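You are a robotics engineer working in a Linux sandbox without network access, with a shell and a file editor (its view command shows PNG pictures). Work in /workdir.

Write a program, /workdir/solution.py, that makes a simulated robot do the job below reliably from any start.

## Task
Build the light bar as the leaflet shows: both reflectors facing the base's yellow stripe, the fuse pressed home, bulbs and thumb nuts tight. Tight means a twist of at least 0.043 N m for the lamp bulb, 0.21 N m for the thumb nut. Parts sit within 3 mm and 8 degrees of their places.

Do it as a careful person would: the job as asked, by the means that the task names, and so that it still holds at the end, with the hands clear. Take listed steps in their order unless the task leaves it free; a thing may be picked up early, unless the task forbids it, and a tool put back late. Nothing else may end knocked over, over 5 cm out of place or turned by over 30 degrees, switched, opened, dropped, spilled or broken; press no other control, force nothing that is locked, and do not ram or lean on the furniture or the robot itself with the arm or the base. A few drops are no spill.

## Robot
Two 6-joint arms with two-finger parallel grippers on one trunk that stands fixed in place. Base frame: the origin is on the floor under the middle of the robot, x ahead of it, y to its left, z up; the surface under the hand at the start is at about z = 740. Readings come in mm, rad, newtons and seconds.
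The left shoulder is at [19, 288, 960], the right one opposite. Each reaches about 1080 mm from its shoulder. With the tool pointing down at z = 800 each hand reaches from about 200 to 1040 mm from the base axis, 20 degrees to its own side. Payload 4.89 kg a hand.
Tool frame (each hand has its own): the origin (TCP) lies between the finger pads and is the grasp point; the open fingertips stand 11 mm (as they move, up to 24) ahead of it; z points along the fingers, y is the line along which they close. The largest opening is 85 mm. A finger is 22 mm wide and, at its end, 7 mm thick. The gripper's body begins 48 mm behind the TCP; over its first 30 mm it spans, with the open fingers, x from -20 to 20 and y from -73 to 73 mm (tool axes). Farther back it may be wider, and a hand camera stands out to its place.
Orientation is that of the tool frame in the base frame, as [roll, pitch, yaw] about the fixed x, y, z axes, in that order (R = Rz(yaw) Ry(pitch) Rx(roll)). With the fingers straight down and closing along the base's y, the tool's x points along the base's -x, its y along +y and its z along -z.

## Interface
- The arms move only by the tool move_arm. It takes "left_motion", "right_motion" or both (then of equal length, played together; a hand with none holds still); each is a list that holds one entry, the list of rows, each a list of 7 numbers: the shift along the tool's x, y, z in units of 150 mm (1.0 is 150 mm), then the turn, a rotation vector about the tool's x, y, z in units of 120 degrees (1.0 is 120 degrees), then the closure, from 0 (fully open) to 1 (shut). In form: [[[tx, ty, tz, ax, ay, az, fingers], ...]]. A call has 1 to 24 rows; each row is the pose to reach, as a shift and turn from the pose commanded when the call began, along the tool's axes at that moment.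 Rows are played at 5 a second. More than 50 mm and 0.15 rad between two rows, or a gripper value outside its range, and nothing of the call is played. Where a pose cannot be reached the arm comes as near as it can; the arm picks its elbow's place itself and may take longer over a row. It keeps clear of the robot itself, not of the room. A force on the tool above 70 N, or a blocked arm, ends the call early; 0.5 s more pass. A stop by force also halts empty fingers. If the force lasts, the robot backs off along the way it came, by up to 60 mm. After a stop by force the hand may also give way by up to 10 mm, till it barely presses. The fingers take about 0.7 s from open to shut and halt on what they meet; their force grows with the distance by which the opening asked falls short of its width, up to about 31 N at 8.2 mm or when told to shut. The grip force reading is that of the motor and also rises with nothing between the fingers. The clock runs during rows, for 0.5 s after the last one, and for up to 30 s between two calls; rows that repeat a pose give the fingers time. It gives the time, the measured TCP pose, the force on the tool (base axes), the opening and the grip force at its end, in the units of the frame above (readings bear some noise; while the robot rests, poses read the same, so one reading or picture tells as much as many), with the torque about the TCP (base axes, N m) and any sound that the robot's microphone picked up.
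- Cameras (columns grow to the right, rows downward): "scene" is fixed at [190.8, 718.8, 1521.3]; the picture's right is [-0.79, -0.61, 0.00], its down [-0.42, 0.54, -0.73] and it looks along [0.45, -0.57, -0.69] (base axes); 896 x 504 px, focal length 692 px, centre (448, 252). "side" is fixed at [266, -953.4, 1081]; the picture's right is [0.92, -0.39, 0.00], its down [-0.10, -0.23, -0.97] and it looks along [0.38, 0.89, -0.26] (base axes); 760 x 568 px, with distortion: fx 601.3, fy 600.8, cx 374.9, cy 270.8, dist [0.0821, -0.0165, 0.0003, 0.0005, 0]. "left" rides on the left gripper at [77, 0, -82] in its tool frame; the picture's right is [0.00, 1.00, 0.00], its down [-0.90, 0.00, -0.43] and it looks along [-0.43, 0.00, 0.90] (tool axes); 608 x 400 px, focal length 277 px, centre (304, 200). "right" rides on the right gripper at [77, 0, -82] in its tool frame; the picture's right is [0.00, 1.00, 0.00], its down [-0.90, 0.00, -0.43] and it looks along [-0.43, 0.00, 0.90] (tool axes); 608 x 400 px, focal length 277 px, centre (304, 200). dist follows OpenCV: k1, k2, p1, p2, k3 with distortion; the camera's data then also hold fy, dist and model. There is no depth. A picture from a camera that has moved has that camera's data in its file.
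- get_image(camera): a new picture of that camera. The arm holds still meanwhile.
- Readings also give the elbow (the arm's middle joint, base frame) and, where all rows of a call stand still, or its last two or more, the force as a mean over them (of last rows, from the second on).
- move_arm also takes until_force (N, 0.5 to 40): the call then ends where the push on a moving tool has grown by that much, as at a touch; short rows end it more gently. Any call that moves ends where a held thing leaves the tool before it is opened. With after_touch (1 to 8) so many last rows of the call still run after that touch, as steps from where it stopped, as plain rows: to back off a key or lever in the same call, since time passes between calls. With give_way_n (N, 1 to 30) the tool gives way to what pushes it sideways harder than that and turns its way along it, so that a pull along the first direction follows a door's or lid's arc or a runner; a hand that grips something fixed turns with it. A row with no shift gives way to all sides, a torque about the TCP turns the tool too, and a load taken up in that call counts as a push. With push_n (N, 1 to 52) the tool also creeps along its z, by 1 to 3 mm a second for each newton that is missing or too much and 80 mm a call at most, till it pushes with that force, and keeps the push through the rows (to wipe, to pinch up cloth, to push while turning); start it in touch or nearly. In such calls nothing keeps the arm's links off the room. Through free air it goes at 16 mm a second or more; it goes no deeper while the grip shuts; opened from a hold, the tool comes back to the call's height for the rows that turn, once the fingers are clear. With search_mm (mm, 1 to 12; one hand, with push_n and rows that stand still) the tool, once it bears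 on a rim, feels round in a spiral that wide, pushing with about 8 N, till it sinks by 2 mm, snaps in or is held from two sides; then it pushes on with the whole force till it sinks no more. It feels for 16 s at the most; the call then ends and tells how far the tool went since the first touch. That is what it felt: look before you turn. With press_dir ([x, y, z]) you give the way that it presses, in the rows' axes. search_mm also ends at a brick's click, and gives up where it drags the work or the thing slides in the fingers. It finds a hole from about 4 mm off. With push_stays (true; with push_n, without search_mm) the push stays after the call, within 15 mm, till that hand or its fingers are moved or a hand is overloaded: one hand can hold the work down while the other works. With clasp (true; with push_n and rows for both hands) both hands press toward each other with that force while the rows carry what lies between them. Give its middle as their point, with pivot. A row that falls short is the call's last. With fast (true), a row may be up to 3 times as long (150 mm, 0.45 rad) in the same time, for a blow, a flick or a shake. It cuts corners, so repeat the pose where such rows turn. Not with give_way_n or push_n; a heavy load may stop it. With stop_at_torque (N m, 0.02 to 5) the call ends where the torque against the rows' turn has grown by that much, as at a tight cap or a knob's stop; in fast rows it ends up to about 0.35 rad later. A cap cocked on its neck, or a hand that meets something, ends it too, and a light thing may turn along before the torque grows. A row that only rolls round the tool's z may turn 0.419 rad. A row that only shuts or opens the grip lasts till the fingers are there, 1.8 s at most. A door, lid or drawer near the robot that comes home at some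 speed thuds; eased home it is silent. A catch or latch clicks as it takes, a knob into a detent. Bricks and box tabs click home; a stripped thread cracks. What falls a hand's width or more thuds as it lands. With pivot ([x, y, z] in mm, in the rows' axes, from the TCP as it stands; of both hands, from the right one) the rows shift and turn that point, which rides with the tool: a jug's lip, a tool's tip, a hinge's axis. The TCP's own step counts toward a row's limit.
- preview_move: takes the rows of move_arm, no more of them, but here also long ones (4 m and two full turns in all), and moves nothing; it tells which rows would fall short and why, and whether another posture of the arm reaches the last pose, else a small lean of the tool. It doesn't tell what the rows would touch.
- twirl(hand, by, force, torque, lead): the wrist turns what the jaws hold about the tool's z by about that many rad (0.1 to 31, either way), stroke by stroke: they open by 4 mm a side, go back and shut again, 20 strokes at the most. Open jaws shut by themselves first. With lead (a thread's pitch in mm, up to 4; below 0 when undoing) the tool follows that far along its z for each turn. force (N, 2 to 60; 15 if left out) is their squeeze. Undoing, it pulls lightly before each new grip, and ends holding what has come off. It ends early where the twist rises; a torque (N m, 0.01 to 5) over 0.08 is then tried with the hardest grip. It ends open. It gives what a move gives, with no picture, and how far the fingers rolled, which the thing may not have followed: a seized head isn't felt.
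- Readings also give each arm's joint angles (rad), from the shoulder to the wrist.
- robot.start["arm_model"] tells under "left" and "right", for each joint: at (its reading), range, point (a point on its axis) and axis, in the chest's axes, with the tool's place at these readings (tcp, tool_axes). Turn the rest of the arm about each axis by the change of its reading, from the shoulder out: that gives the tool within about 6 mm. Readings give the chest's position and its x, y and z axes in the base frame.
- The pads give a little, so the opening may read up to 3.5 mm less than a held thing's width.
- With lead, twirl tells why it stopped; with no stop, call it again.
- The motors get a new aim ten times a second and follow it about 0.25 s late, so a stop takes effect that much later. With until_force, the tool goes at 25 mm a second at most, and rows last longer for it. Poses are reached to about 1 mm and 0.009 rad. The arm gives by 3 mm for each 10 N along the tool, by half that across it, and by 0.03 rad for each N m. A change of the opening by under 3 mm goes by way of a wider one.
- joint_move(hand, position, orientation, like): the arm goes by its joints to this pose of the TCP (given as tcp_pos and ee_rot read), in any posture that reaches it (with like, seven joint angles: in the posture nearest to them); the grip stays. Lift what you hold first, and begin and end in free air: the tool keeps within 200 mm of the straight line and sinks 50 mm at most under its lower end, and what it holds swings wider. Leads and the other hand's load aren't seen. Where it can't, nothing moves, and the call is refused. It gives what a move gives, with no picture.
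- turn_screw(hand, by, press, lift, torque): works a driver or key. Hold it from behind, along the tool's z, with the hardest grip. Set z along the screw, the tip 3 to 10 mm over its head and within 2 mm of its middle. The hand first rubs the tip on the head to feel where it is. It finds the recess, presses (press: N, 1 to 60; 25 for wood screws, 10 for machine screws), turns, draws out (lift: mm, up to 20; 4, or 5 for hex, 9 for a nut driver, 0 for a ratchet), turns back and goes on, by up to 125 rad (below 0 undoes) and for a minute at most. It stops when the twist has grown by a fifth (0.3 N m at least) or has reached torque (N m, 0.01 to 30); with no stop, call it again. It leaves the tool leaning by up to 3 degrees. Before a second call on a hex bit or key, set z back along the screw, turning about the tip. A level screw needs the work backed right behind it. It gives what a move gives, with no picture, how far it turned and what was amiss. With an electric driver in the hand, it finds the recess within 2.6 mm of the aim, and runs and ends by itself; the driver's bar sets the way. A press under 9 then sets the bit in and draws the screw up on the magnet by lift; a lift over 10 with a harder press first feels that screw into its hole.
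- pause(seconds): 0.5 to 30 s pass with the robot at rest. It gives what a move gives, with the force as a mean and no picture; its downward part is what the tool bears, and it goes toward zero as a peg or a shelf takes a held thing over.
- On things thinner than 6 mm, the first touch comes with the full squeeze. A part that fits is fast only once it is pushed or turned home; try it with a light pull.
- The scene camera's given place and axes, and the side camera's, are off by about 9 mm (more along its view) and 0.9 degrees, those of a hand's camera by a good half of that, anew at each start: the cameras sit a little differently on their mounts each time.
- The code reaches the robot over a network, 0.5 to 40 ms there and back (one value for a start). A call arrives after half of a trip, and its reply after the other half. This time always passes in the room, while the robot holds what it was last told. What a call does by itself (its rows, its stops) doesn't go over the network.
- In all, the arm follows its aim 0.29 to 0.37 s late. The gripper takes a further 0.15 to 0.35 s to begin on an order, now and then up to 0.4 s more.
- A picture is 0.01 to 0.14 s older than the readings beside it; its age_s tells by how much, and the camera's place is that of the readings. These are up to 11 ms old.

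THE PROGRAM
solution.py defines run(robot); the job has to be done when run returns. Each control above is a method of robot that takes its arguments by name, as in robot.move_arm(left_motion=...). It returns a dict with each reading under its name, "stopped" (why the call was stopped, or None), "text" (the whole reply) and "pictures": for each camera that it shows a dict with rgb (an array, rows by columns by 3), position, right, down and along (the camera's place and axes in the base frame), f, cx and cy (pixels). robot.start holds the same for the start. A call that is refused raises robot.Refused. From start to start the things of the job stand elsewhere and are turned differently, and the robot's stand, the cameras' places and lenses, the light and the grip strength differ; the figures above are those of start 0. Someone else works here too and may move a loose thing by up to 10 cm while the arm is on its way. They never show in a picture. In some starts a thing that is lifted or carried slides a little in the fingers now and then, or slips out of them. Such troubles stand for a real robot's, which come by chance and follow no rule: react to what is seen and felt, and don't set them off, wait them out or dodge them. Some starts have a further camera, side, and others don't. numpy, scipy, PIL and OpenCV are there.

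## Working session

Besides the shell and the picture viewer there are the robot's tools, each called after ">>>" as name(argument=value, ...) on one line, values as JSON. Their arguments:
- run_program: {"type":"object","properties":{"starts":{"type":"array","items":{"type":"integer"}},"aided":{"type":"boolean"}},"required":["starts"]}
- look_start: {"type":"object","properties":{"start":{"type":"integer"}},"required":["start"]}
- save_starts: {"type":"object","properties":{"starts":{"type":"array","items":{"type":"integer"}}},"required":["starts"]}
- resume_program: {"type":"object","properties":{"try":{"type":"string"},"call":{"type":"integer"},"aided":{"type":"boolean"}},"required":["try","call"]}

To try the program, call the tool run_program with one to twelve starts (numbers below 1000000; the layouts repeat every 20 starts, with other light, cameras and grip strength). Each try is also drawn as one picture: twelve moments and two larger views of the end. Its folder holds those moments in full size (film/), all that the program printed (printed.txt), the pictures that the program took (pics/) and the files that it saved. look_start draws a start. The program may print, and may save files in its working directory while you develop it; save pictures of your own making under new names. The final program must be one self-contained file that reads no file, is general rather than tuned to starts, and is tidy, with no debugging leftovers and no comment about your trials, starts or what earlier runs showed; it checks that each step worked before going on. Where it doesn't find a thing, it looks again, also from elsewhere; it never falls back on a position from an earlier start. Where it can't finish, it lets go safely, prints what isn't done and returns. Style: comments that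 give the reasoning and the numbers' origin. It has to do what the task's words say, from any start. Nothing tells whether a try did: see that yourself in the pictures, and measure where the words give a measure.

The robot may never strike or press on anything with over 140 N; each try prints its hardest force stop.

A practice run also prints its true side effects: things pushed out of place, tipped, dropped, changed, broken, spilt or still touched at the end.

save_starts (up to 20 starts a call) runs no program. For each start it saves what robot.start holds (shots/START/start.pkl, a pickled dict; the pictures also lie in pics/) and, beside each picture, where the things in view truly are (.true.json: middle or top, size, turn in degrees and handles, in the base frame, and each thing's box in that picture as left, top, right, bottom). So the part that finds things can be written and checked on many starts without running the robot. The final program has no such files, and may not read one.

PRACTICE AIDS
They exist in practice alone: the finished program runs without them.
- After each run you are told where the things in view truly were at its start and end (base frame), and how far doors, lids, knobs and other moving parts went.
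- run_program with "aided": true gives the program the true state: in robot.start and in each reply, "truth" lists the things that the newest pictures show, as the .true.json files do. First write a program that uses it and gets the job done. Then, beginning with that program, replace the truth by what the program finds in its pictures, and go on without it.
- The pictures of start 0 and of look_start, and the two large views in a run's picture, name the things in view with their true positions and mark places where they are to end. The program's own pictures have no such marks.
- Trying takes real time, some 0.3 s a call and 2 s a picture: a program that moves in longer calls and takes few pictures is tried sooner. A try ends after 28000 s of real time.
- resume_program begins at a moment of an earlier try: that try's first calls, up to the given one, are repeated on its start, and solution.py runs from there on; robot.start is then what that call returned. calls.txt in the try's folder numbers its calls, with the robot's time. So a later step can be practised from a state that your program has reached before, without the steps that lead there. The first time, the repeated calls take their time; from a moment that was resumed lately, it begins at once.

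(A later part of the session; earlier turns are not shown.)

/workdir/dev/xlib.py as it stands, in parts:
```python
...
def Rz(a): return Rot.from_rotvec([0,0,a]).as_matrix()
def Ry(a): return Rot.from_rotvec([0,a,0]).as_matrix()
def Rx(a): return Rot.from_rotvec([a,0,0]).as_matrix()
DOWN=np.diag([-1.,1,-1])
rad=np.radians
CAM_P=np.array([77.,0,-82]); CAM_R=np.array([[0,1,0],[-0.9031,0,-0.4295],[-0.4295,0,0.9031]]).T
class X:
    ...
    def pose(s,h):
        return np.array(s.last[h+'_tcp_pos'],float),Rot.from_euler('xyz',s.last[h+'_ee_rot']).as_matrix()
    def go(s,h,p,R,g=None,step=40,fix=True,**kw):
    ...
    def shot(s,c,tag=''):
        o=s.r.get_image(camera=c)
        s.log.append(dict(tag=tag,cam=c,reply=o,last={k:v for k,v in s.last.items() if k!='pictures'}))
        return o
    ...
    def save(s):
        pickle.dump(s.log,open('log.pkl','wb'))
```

```bash
cd /workdir; ls runs/003_start0 runs/003_start0/*/; head -50 runs/003_start0/printed.txt; head -20 runs/003_start0/calls.txt | cut -c1-200
```

```text
runs/003_start0:
calls.txt
film
film.png
log.pkl
pics
printed.txt
solution.py

runs/003_start0/film/:
00_0s.png
01_6s.png
02_6s.png
03_12s.png
04_17s.png
05_17s.png
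06_23s.png
07_23s.png
08_29s.png
09_34s.png
10_34s.png
11_39s.png

runs/003_start0/pics/:
000_left.json
000_left.png
000_right.json
000_right.png
000_scene.json
000_scene.png
000_side.json
000_side.png
007_left.json
007_left.png
010_left.json
010_left.png
014_left.json
014_left.png
019_left.json
019_left.png
025_left.json
025_left.png
027_left.json
027_left.png
032_left.json
032_left.png
035_left.json
035_left.png
038_left.json
038_left.png
042_left.json
042_left.png
046_left.json
046_left.png
052_left.json
052_left.png
/workdir/runs/003_start0 ['Refused', 'start']
go right [ 450 -500 1100] err [ 0.5 -0.1  0.3] [-0.004 -0.002  0.   ] None [0.3, -1.2, 1.5] 2.1 []
go left [ 600  127 1100] err [ 0.7 -0.5  0.4] [-0.001  0.002  0.001] None [0.6, 1.0, 0.5] 3.2 []
time: 3.2
left_tcp_pos: [600.7, 126.5, 1100.4]
left_ee_rot: [3.141, -0.002, 3.141]
left_wrist_force: [0.6, 1.0, 0.5]
left_moment: [0.01, 0.01, 0.01]
left_grip_width: 85.6
left_grasp_force: 0.1
left_joint angles: [0.278, 0.262, 0.0, 1.382, 1.642, 1.571, 0.278]
left_elbow: [163.9, 384.6, 1370.6]
right_tcp_pos: [450.4, -500.0, 1099.9]
right_ee_rot: [3.142, 0.0, 3.142]
right_wrist_force: [0.3, -0.6, -0.1]
right_moment: [-0.01, 0.01, 0.03]
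right_grip_width: 85.5
right_grasp_force: 0.1
right_joint angles: [-0.545, -0.276, 0.0, 1.916, 1.641, 1.571, -0.545]
right_elbow: [-36.3, -353.5, 1368.7]
left joints allow a turn about the tool's z of: [3.316, -2.793]
chest position: [-0.1, -0.0, 959.9]
chest axes: [[1.0, 0.0, 0.0], [0.0, 1.0, 0.0], [0.0, 0.0, 1.0]]
go left [940.  150.  981.2] err [ 0.3  1.6 -1.3] [ 0.002 -0.001 -0.003] None [1.0, 0.7, -0.3] 6.0 []
go left [940.  150.  981.2] err [ 0.4 -0.6  0.9] [-0.003  0.001  0.001] None [1.0, -0.2, 0.4] 6.9 []
go left [940.  150.  981.2] err [-0.3  0.2 -0.3] [-0.004  0.002 -0.   ] None [0.8, -0.3, -0.4] 7.7 []
go left [940.   50.  981.2] err [-1.9 -0.9  0.5] [ 0.003 -0.003  0.003] None [-0.4, 0.7, -0.3] 9.0 []
go left [940.   50.  981.2] err [-0.2  0.2  0.6] [ 0.001 -0.003 -0.005] None [-0.3, 1.3, -0.2] 9.8 []
go left [940.  -50.  981.2] err [ 1.3  0.5 -0.1] [0.003 0.004 0.007] None [-0.5, -0.3, -0.7] 11.6 []
go left [940.  -50.  981.2] err [-0.6  0.3 -0.1] [-0.002  0.004 -0.001] None [0.2, -0.2, 0.6] 12.5 []
go left [ 940.  -140.   981.2] err [-1.4 84.4  0. ] [ 0.001  0.001 -0.001] None [0.6, 0.3, -0.1] 13.4 []
go left [ 940.  -140.   981.2] err [-2.4 81.  -0.2] [ 0.003 -0.003 -0.001] None [-0.8, -0.3, 0.8] 14.2 []
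go left [ 940.  -140.   981.2] err [-3.2 79.  -1.1] [ 0.003 -0.003 -0.001] None [0.2, 0.3, 0.4] 15.1 []
go left [ 940.  -140.   981.2] err [-3.5 76.  -1.2] [ 0.008 -0.009 -0.005] None [0.6, -0.7, -0.5] 15.9 []
go left [ 906.8 -140.   913.5] err [24.6 67.8 59.3] [ 0.003 -0.091 -0.001] None [0.2, -0.1, -0.3] 16.8 []
go left [ 906.8 -140.   913.5] err [20.9 61.  52.2] [ 0.006 -0.084 -0.005] None [1.5, 0.3, 0.4] 17.7 []
go left [ 906.8 -140.   913.5] err [17.2 54.9 46.4] [ 0.013 -0.077 -0.005] None [-0.1, -0.3, -0.2] 18.5 []
go left [ 906.8 -140.   913.5] err [14.4 50.9 42.3] [ 0.013 -0.077 -0.005] None [0.3, -0.6, 0.6] 19.4 []
go left [906.8 -50.  913.5] err [-0.9 -0.4 -0. ] [-0.002  0.002 -0.001] None [0.2, 0.0, 0.7] 20.5 []
go left [906.8  50.  913.5] err [ 1.2  2.  -0.5] [0.    0.003 0.001] None [0.3, -0.5, 0.1] 21.8 []
go left [906.8  50.  913.5] err [-0.6 -0.3  0.9] [0.    0.003 0.001] None [0.7, 0.0, 0.9] 22.6 []
go left [906.8  50.  913.5] err [ 0.1  0.4 -0.2] [-0.005 -0.004  0.003] None [0.1, -0.5, 0.5] 23.5 []
go left [906.8 150.  913.5] err [ 1.3 -1.6 -0.7] [ 0.009 -0.004 -0.001] None [-0.3, 0.4, -0.1] 24.8 []
go left [906.8 150.  913.5] err [0.3 0.1 0.2] [0.001 0.001 0.001] None [0.0, 0.7, 0.2] 25.6 []
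go left [870.3 150.  859.5] err [-0.7  0.6  1.2] [-0.002 -0.001 -0.004] None [-0.4, -0.4, 0.9] 26.7 []
go left [870.3 150.  859.5] err [ 0.1  0.  -0.2] [-0.002 -0.    -0.004] None [0.6, 0.5, 0.6] 27.6 []
go left [870.3  50.  859.5] err [ 0.3  0.7 -1.2] [-0.001  0.006  0.004] None [0.3, 0.1, 0.1] 29.1 []
go left [870.3  50.  859.5] err [-0.8  0.1 -0.1] [ 0.002 -0.005  0.002] None [0.0, 0.8, -1.1] 29.9 []
go left [870.3 -50.  859.5] err [-0.5  0.8  1.1] [-0.001  0.007  0.002] None [0.6, -0.4, 1.0] 31.4 []
go left [870.3 -50.  859.5] err [-0.  -0.4 -1. ] [-0.001 -0.003 -0.001] None [0.1, 1.1, -0.5] 32.2 []
1 2.1 s move_arm
2 3.2 s move_arm
3 6.0 s move_arm
4 6.9 s move_arm
5 7.7 s move_arm
6 7.7 s get_image
7 9.0 s move_arm
8 9.8 s move_arm
9 9.9 s get_image
10 11.6 s move_arm
11 12.5 s move_arm
12 12.5 s get_image
13 13.4 s move_arm
14 14.2 s move_arm
15 15.1 s move_arm
16 15.9 s move_arm
17 15.9 s get_image
18 16.8 s move_arm
19 17.7 s move_arm
20 18.5 s move_arm
```

View /workdir/runs/003_start0/film.png

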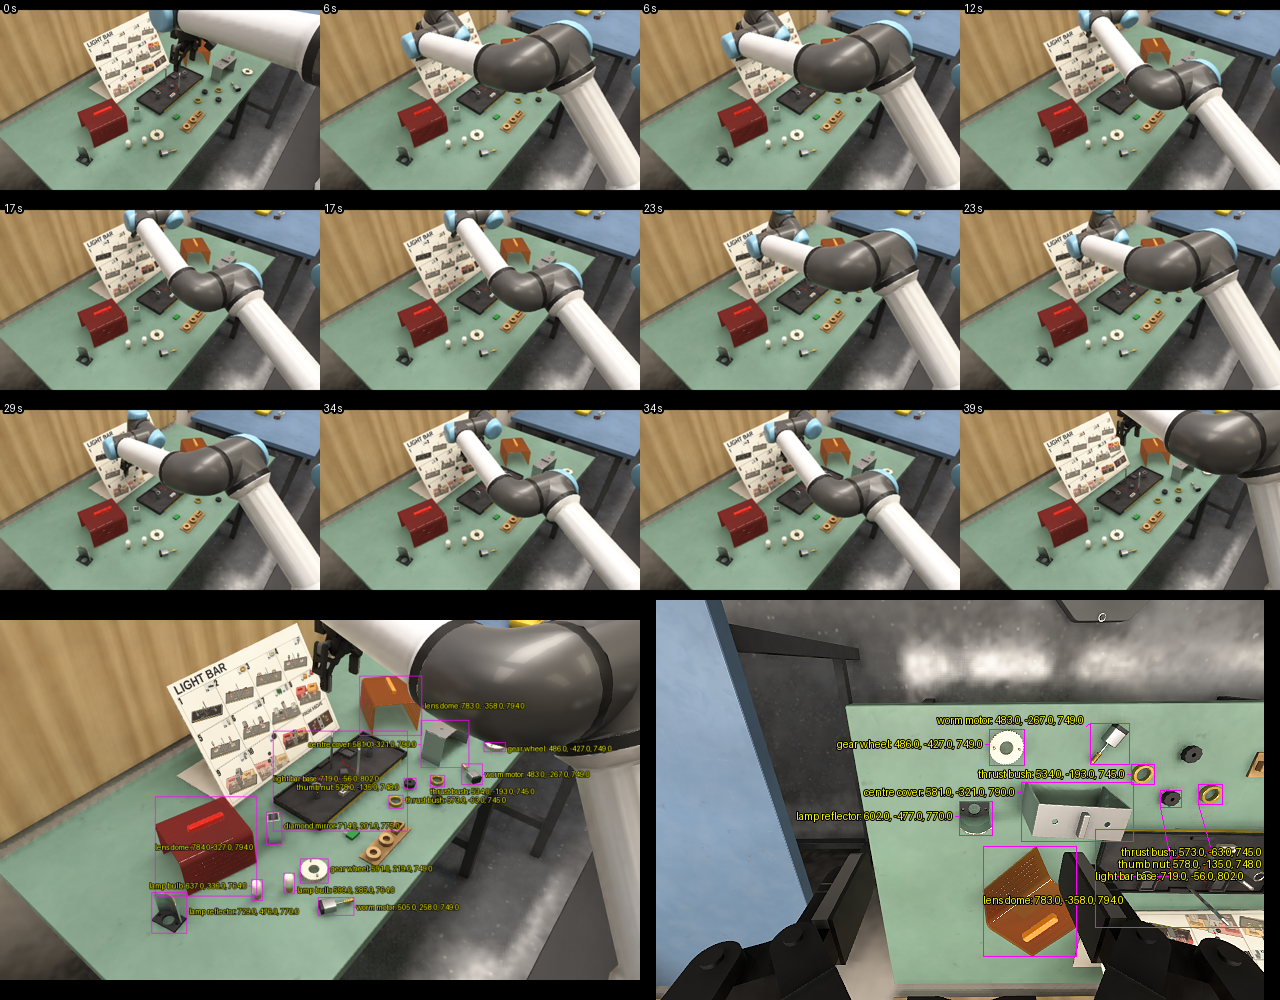

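```bash
cd /workdir; python3 -c "
import json,pickle,cv2,numpy as np
L=pickle.load(open('runs/003_start0/log.pkl','rb'))
print(L[3]['last']['text'])
print(L[3]['reply']['truth'][:2], list(L[3]['reply']['pictures']['left']))
ims=[cv2.resize(l['reply']['pictures']['left']['rgb'][::-1,::-1,::-1],None,fx=1.6,fy=1.6,interpolation=cv2.INTER_CUBIC) for l in L]
for g in range(3):
    a=ims[g*4:g*4+4]
    cv2.imwrite(f'tmp/lf{g}.png',np.vstack([np.hstack(a[:2]),np.hstack(a[2:])]))
"
```

```text
time: 15.9
left_tcp_pos: [936.5, -64.0, 980.0]
left_ee_rot: [-3.131, 0.533, -3.136]
left_wrist_force: [0.6, -0.7, -0.5]
left_moment: [0.02, -0.01, -0.03]
left_grip_width: 85.6
left_grasp_force: 0.0
left_joint angles: [0.419, 1.333, 0.0, 0.03, 1.861, 1.77, 0.37]
left_elbow: [434.7, 246.3, 1059.9]
left hand out of reach, approached as far as the arm can: row 1 (row 1: joint 3 at its end (1 is at the shoulder); short by 36.0 mm and 0.0 rad)
right_tcp_pos: [450.3, -499.8, 1100.0]
right_ee_rot: [3.142, 0.0, 3.142]
right_wrist_force: [-0.9, -0.1, 0.9]
right_moment: [0.0, 0.03, 0.01]
right_grip_width: 85.5
right_grasp_force: 0.1
right_joint angles: [-0.545, -0.276, 0.0, 1.916, 1.639, 1.571, -0.545]
right_elbow: [-39.0, -356.0, 1370.9]
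left joints allow a turn about the tool's z of: [3.316, -2.618]
chest position: [-0.1, -0.0, 959.9]
chest axes: [[1.0, 0.0, 0.0], [0.0, 1.0, 0.0], [0.0, 0.0, 1.0]]
[{'name': 'light bar base', 'centre': [719.0, -56.0, 802.0], 'size': [356.0, 144.0, 125.0], 'yaw': -91.0, 'tilt': 0, 'foot_top_z': [740.0, 865.0]}, {'name': 'thrust bush', 'centre': [573.0, -63.0, 745.0], 'size': [33.0, 33.0, 10.0], 'yaw': -31.0, 'tilt': 0, 'foot_top_z': [740.0, 750.0]}] ['position', 'right', 'down', 'along', 'f', 'cx', 'cy', 'age_s', 'rgb']
```

View /workdir/tmp/lf0.png

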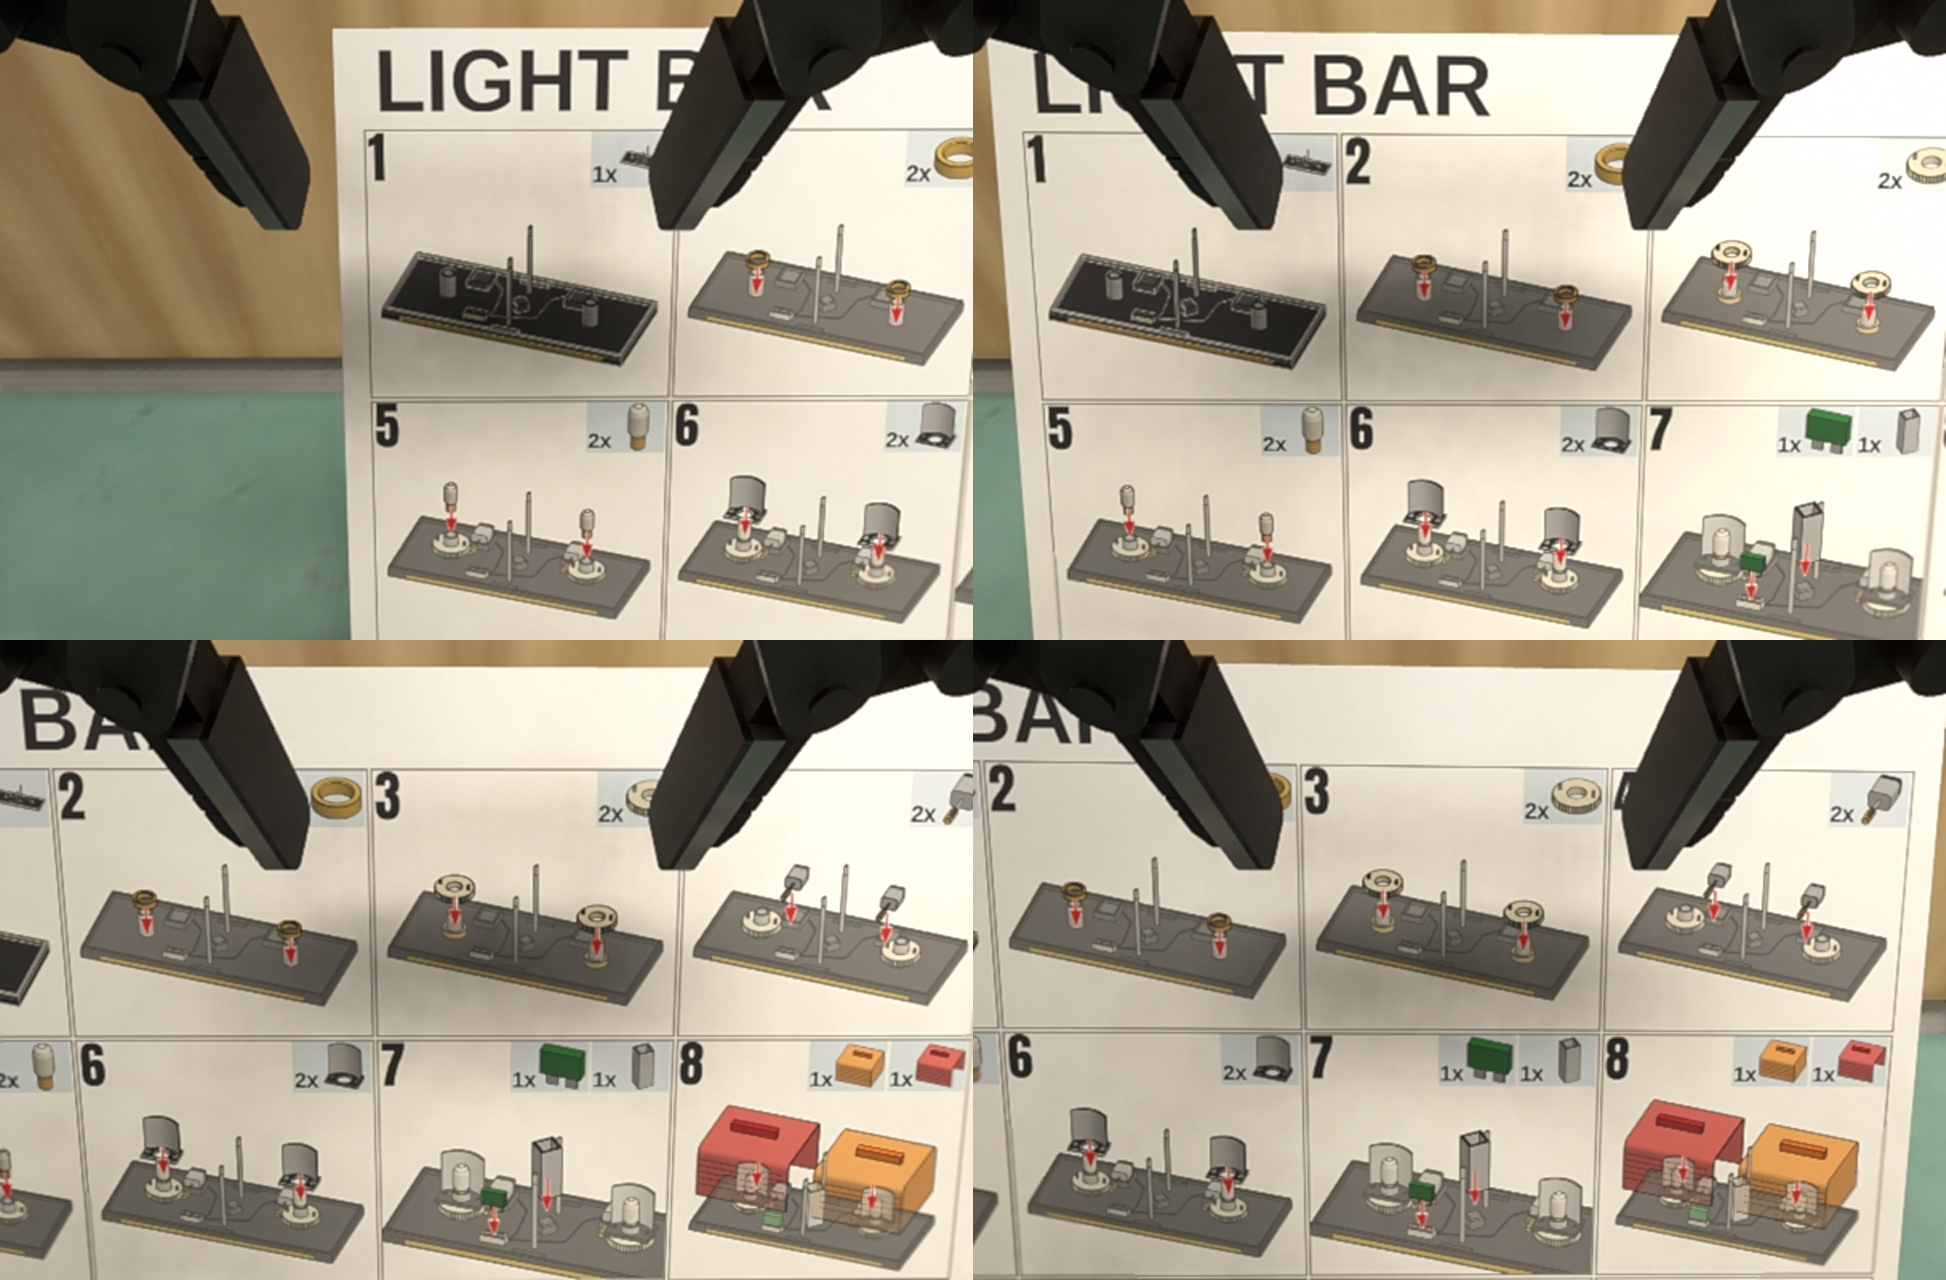

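View /workdir/tmp/lf1.png

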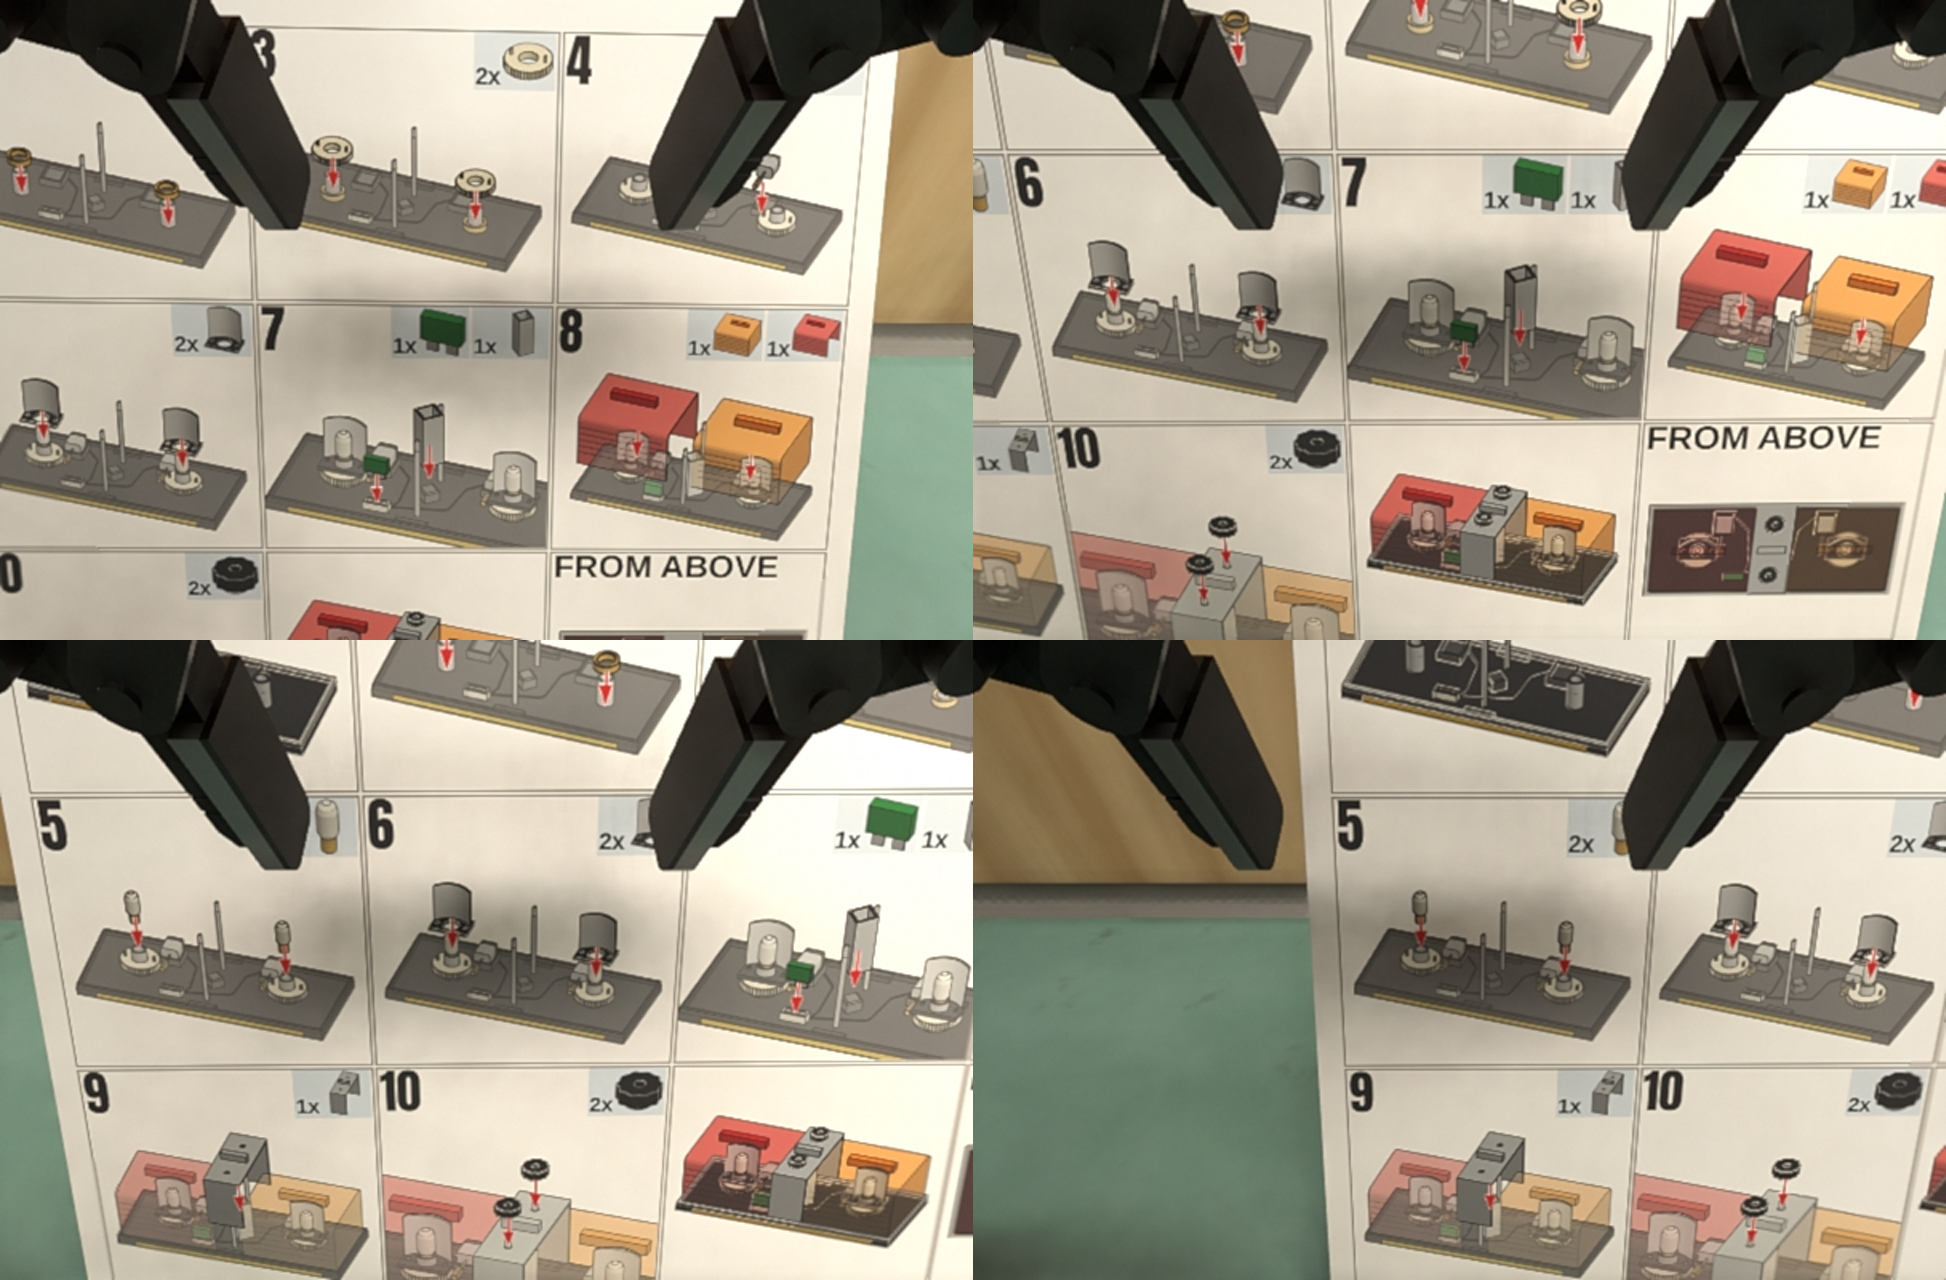

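View /workdir/tmp/lf2.png

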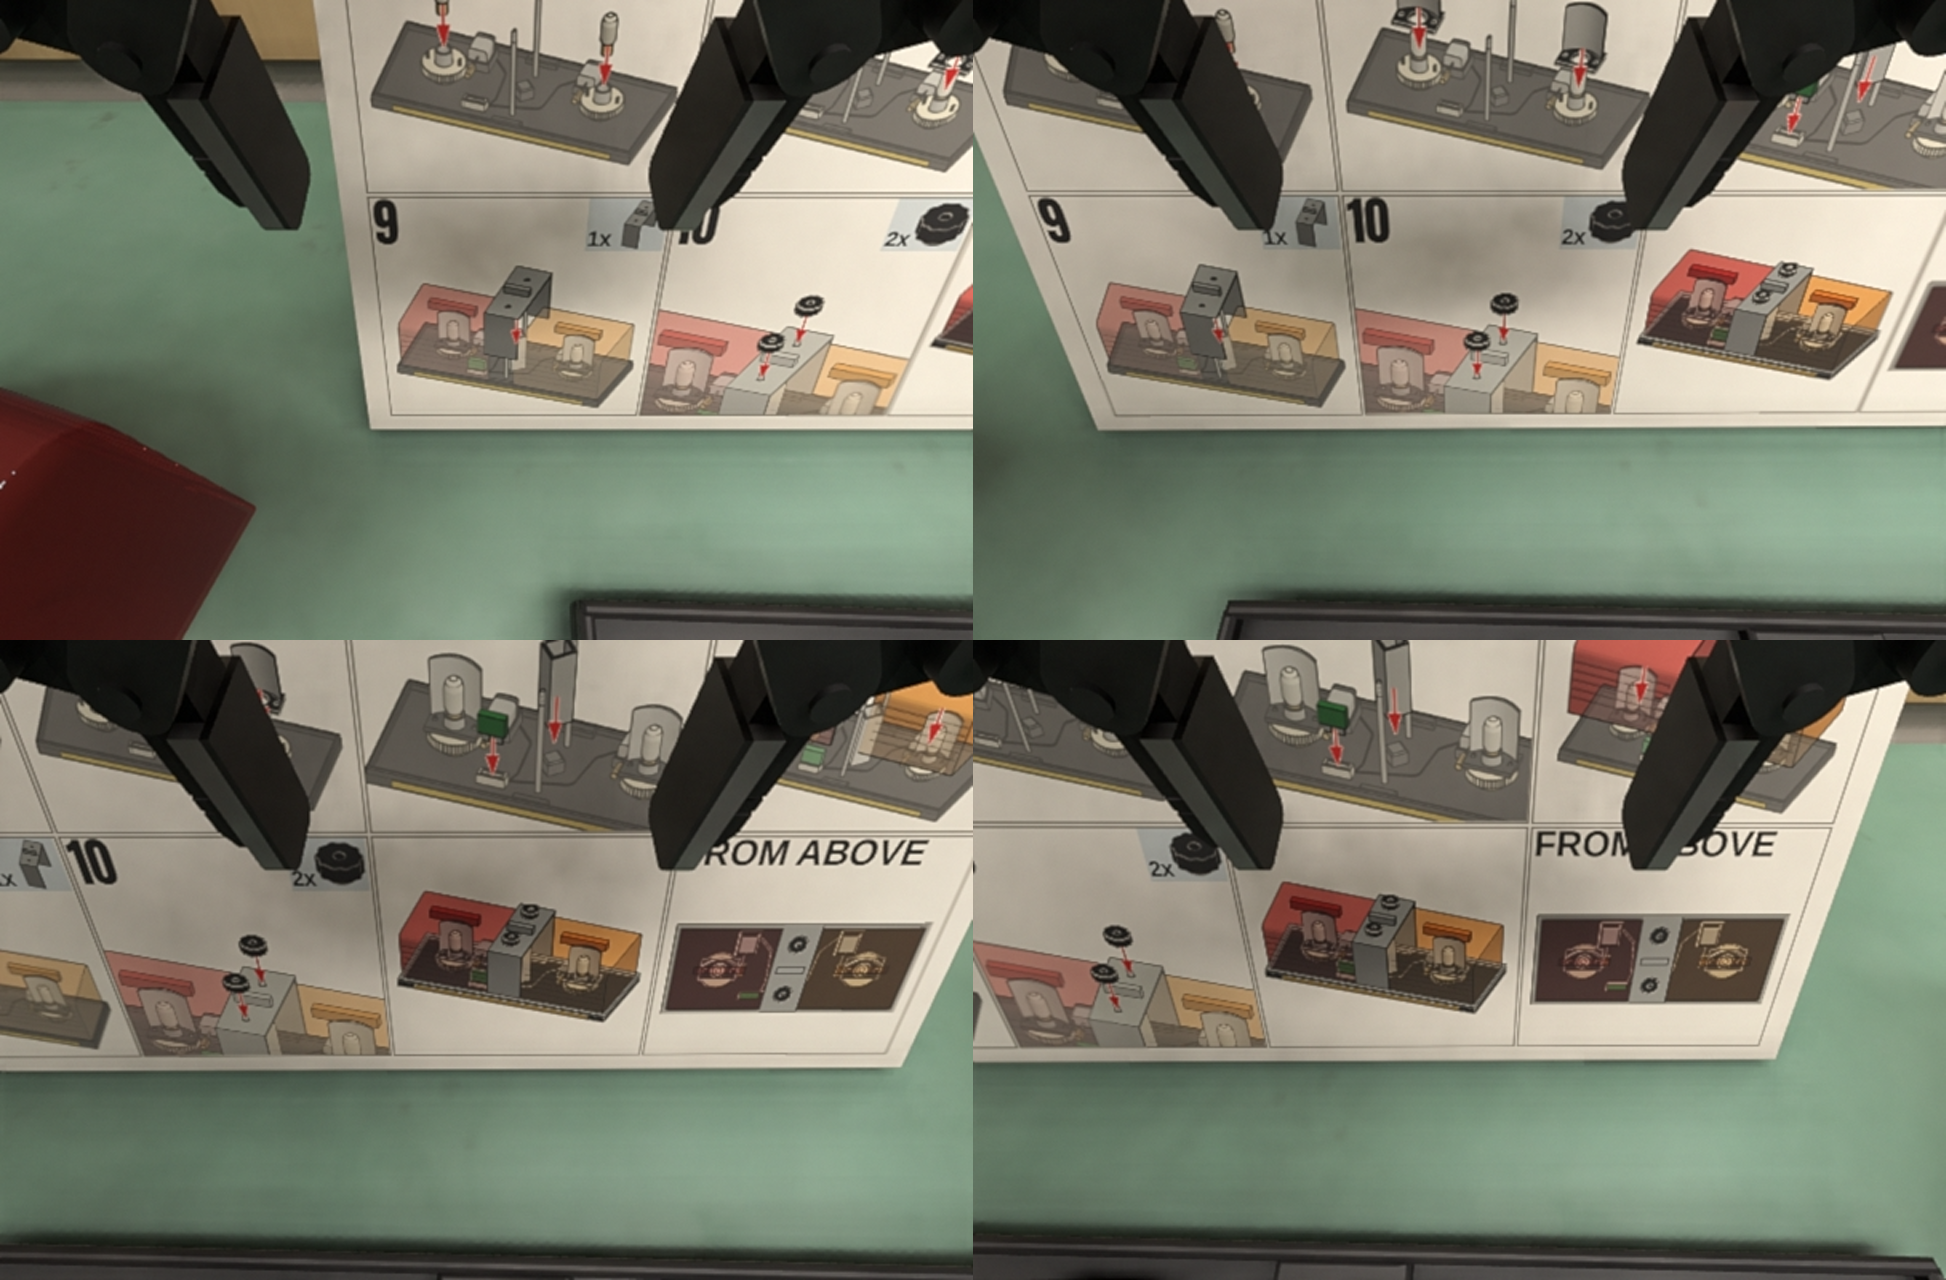

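```bash
cd /workdir
cat > dev/e2.py <<'E'
def run(robot):
    x=X(robot)
    def rel(h,d,w=(0,0,0),n=1,rep=0,**kw):
        p0,R0=x.pose(h)
        rows=[[*(np.array(d)*k/n/150),*(np.array(w)*k/n/rad(120)),x.g[h]] for k in range(1,n+1)]
        rows+=[rows[-1]]*rep
        x.last=robot.move_arm(**{h+'_motion':[[[float(v) for v in r] for r in rows]]},**kw)
        p1,R1=x.pose(h)
        print('rel',d,w,n,rep,kw,'got',np.round(R0.T@(p1-p0),1),np.round(Rot.from_matrix(R0.T@R1).as_rotvec(),3),'abs',p1,np.round(Rot.from_matrix(DOWN.T@R1).as_rotvec(),3),x.last['time'])
    def view(h,t,z,yaw,tilt=0,tag='',roll=0):
        R=Rz(rad(yaw))@Ry(-rad(tilt))@Rx(rad(roll))@DOWN
        a=R@CAM_R[:,2]; zc=z+(R@CAM_P)[2]
        d=(t[2]-zc)/a[2]
        x.go(h,np.array(t)-d*a-R@CAM_P,R,fix=False)
        x.last=robot.pause(seconds=0.5)
        x.shot(h,tag)
    def up(h,z=930):
        p,R=x.pose(h); x.go(h,[p[0],p[1],z],R,fix=False)
    try:
        x.go('right',[450,-500,1100],DOWN)
        h='left'
        for i in range(3): rel(h,[0,0,0])
        for d in (0.3,1,3,10,40):
            for i in range(2):
                rel(h,[0,0,d]); rel(h,[0,0,-d])
        for d in (0.3,1,3):
            rel(h,[d,0,0]); rel(h,[-d,0,0])
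        for i in range(2):
            rel(h,[0,0,40],n=4,rep=3); rel(h,[0,0,0]); rel(h,[0,0,-40],n=4,until_force=5)
        x.go(h,[700,30,950],DOWN)
        for yaw,tilt,roll,z in ((0,0,0,900),(0,20,0,900),(0,-25,0,900),(0,0,20,900),(0,0,-20,900),(-45,0,0,950),(-90,0,0,900),(-140,-25,0,900),(-90,-20,0,900),(0,0,0,1000),(45,10,0,950),(90,0,0,900),(150,-25,0,900),(90,-25,0,900)):
            view(h,[740,40,750],z,yaw,tilt,'cal',roll)
        for name,t,z,yaws in (('gear',[591,219,750],775,(90,45)),('motor',[505,258,750],778,(0,-45,-90,-135)),('fuse',[595,75,745],775,(-135,-90,0,90)),('holder',[525,55,748],785,(90,0,-90)),
                ('bush',[573,-63,748],778,(-90,0)),('nut',[578,-135,750],778,(0,90)),('bulb',[599,285,770],808,(90,0,-90)),('mirror',[714,201,790],835,(-90,-45,90)),
                ('refl',[729,476,765],825,(90,135,45,0,-60,-120)),('dome',[784,327,810],900,(-120,-30,60,150))):
            up(h,900)
            for k,yaw in enumerate(yaws):
                if k==0 or name in('mirror','refl'): 
                    up(h,890); view(h,t,890,yaw,0,name+'_hi')
                if name=='dome' and k==0: continue
                view(h,t,z,yaw,0,name)
        up(h,1000)
    finally: x.save()
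E
cat dev/xlib.py dev/e2.py > solution.py
```

```text
(no output)
```

>>> run_program(starts=[0], aided=true)

```text
start 0: the program ran to its end; ended at 262 s after 256 calls; force stops 0; side effects: none; picture: runs/004_start0/film.png
truly, at the start (base frame, mm): light bar base middle [719.0, -56.0, 802.0], turned -91.0 degrees; thrust bush middle [573.0, -63.0, 745.0], turned -31.0 degrees; gear wheel middle [591.0, 219.0, 749.0], turned -32.0 degrees; worm motor middle [505.0, 258.0, 749.0], turned -35.0 degrees; lamp reflector middle [729.0, 476.0, 770.0], turned -170.0 degrees; lens dome middle [784.0, 327.0, 794.0], turned -107.0 degrees; thrust bush middle [534.0, -193.0, 745.0], turned -47.0 degrees; gear wheel middle [486.0, -427.0, 749.0], turned -94.0 degrees; worm motor middle [483.0, -267.0, 749.0], turned 59.0 degrees; lamp reflector middle [602.0, -477.0, 770.0], turned -89.0 degrees; lens dome middle [783.0, -358.0, 794.0], turned -42.0 degrees; diamond mirror middle [714.0, 201.0, 775.0], turned -42.0 degrees; centre cover middle [581.0, -321.0, 790.0], turned -4.0 degrees; lamp bulb middle [637.0, 336.0, 764.0], turned 69.0 degrees; thumb nut middle [578.0, -135.0, 748.0], turned 84.0 degrees; lamp bulb middle [599.0, 285.0, 764.0], turned -101.0 degrees
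truly, at the end (base frame, mm): light bar base middle [719.0, -56.0, 802.0], turned -91.0 degrees; thrust bush middle [573.0, -63.0, 745.0], turned -31.0 degrees; gear wheel middle [591.0, 219.0, 749.0], turned -32.0 degrees; worm motor middle [505.0, 258.0, 749.0], turned -35.0 degrees; lamp reflector middle [729.0, 476.0, 770.0], turned -170.0 degrees; lens dome middle [784.0, 327.0, 794.0], turned -107.0 degrees; thrust bush middle [534.0, -193.0, 745.0], turned -47.0 degrees; gear wheel middle [486.0, -427.0, 749.0], turned -94.0 degrees; worm motor middle [483.0, -267.0, 749.0], turned 59.0 degrees; lamp reflector middle [602.0, -477.0, 770.0], turned -89.0 degrees; lens dome middle [783.0, -358.0, 794.0], turned -42.0 degrees; diamond mirror middle [714.0, 201.0, 775.0], turned -42.0 degrees; centre cover middle [581.0, -321.0, 790.0], turned -4.0 degrees; lamp bulb middle [637.0, 336.0, 764.0], turned 69.0 degrees; thumb nut middle [578.0, -135.0, 748.0], turned 84.0 degrees; lamp bulb middle [599.0, 285.0, 764.0], turned -101.0 degrees
]
go left [714.8 217.2 890. ] err [ 0.1  0.  -0.2] [-0.002 -0.    -0.   ] None [0.5, 1.4, 0.8] 203.8 []
go left [729.  454.6 890. ] err [-2.2 -0.8 -0.9] [ 0.004  0.002 -0.001] None [-0.3, -0.7, -0.7] 206.6 []
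go left [729.  485.5 825. ] err [ 0.5 -0.3 -0.5] [0.001 0.002 0.   ] None [-0.2, 0.2, 0.0] 208.9 []
go left [729.5 485.  890. ] err [ 0.5  2.8 -0.8] [0. 0. 0.] None [0.6, -0.4, 0.6] 211.8 []
go left [744.2 460.8 890. ] err [-0.1 -0.8 -0.1] [ 0.    -0.    -0.005] None [0.6, -1.5, -0.5] 213.7 []
go left [722.3 482.7 825. ] err [-0.5 -1.   0.7] [-0.002  0.002 -0.003] None [-0.2, -0.5, -1.6] 215.8 []
go left [721.9 481.8 890. ] err [-1.6  0.  -2. ] [ 0.001  0.002 -0.   ] None [0.4, -0.2, 0.1] 217.9 []
go left [713.8 460.8 890. ] err [1.9 0.8 2.3] [-0.008 -0.002  0.007] None [-0.7, 0.2, 0.0] 220.9 []
go left [735.7 482.7 825. ] err [-1.5 -2.2 -1. ] [ 0.006  0.003 -0.003] None [0.6, -0.4, 0.3] 223.0 []
go left [734.2 480.8 890. ] err [ 0.9  1.9 -0.8] [ 0.001  0.001 -0.   ] None [0.0, 0.1, 0.0] 225.1 []
go left [707.6 476.  890. ] err [ 0.2 -0.2  1.4] [0.002 0.002 0.002] None [-0.7, 0.1, -0.6] 227.0 []
go left [738.5 476.  825. ] err [-0.6  1.1 -0.4] [-0.002  0.002 -0.   ] None [0.6, -0.1, 0.6] 229.1 []
go left [737.7 477.3 890. ] err [ 0.  -0.7  0.4] [0. 0. 0.] None [-0.4, -0.2, 0.1] 231.1 []
go left [718.3 494.6 890. ] err [ 0.7 -0.3  0.6] [-0.002 -0.003  0.006] None [-0.4, -0.7, 0.0] 233.4 []
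go left [733.7 467.8 825. ] err [-1.2  1.  -0.3] [ 0.002 -0.    -0.002] None [-0.8, -0.4, 0.1] 235.7 []
go left [732.7 468.9 890. ] err [ 1.4 -0.9  1.2] [0. 0. 0.] None [0.2, -0.2, -0.2] 238.0 []
go left [739.7 494.6 890. ] err [-0.3  0.2 -0.4] [0.001 0.005 0.   ] None [0.5, -0.5, -0.1] 240.2 []
go left [724.3 467.8 825. ] err [-0.1  0.4 -0.5] [0.002 0.003 0.002] None [-0.2, -0.6, 0.1] 242.3 []
go left [724.1 468.2 900. ] err [-0.7 -0.4  0.9] [0. 0. 0.] None [0.1, -0.6, 0.2] 244.5 []
go left [723.4 467.8 890. ] err [ 1.1 -0.4  0.8] [0. 0. 0.] None [0.1, 0.0, -0.3] 245.4 []
go left [784. 327. 890.] err [-0.2 -0.4  0.4] [-0.006 -0.002 -0.007] None [-0.2, 0.6, 0.5] 247.0 []
go left [779.8 329.4 900. ] err [0.9 1.  0.4] [-0.  0. -0.] None [0.1, 0.0, 0.1] 251.1 []
go left [781.6 322.8 900. ] err [ 0.2 -0.4 -0.4] [-0.002 -0.     0.003] None [0.6, 0.0, 0.0] 255.2 []
go left [788.2 324.6 900. ] err [-0.3  0.6  0.2] [-0.005 -0.001 -0.002] None [0.7, -0.1, 0.0] 259.2 []
go left [ 787.9  325.2 1000. ] err [-1.4 -1.   0.4] [-0.     0.001  0.   ] None [-0.8, -0.8, -0.3] 261.5 []
```

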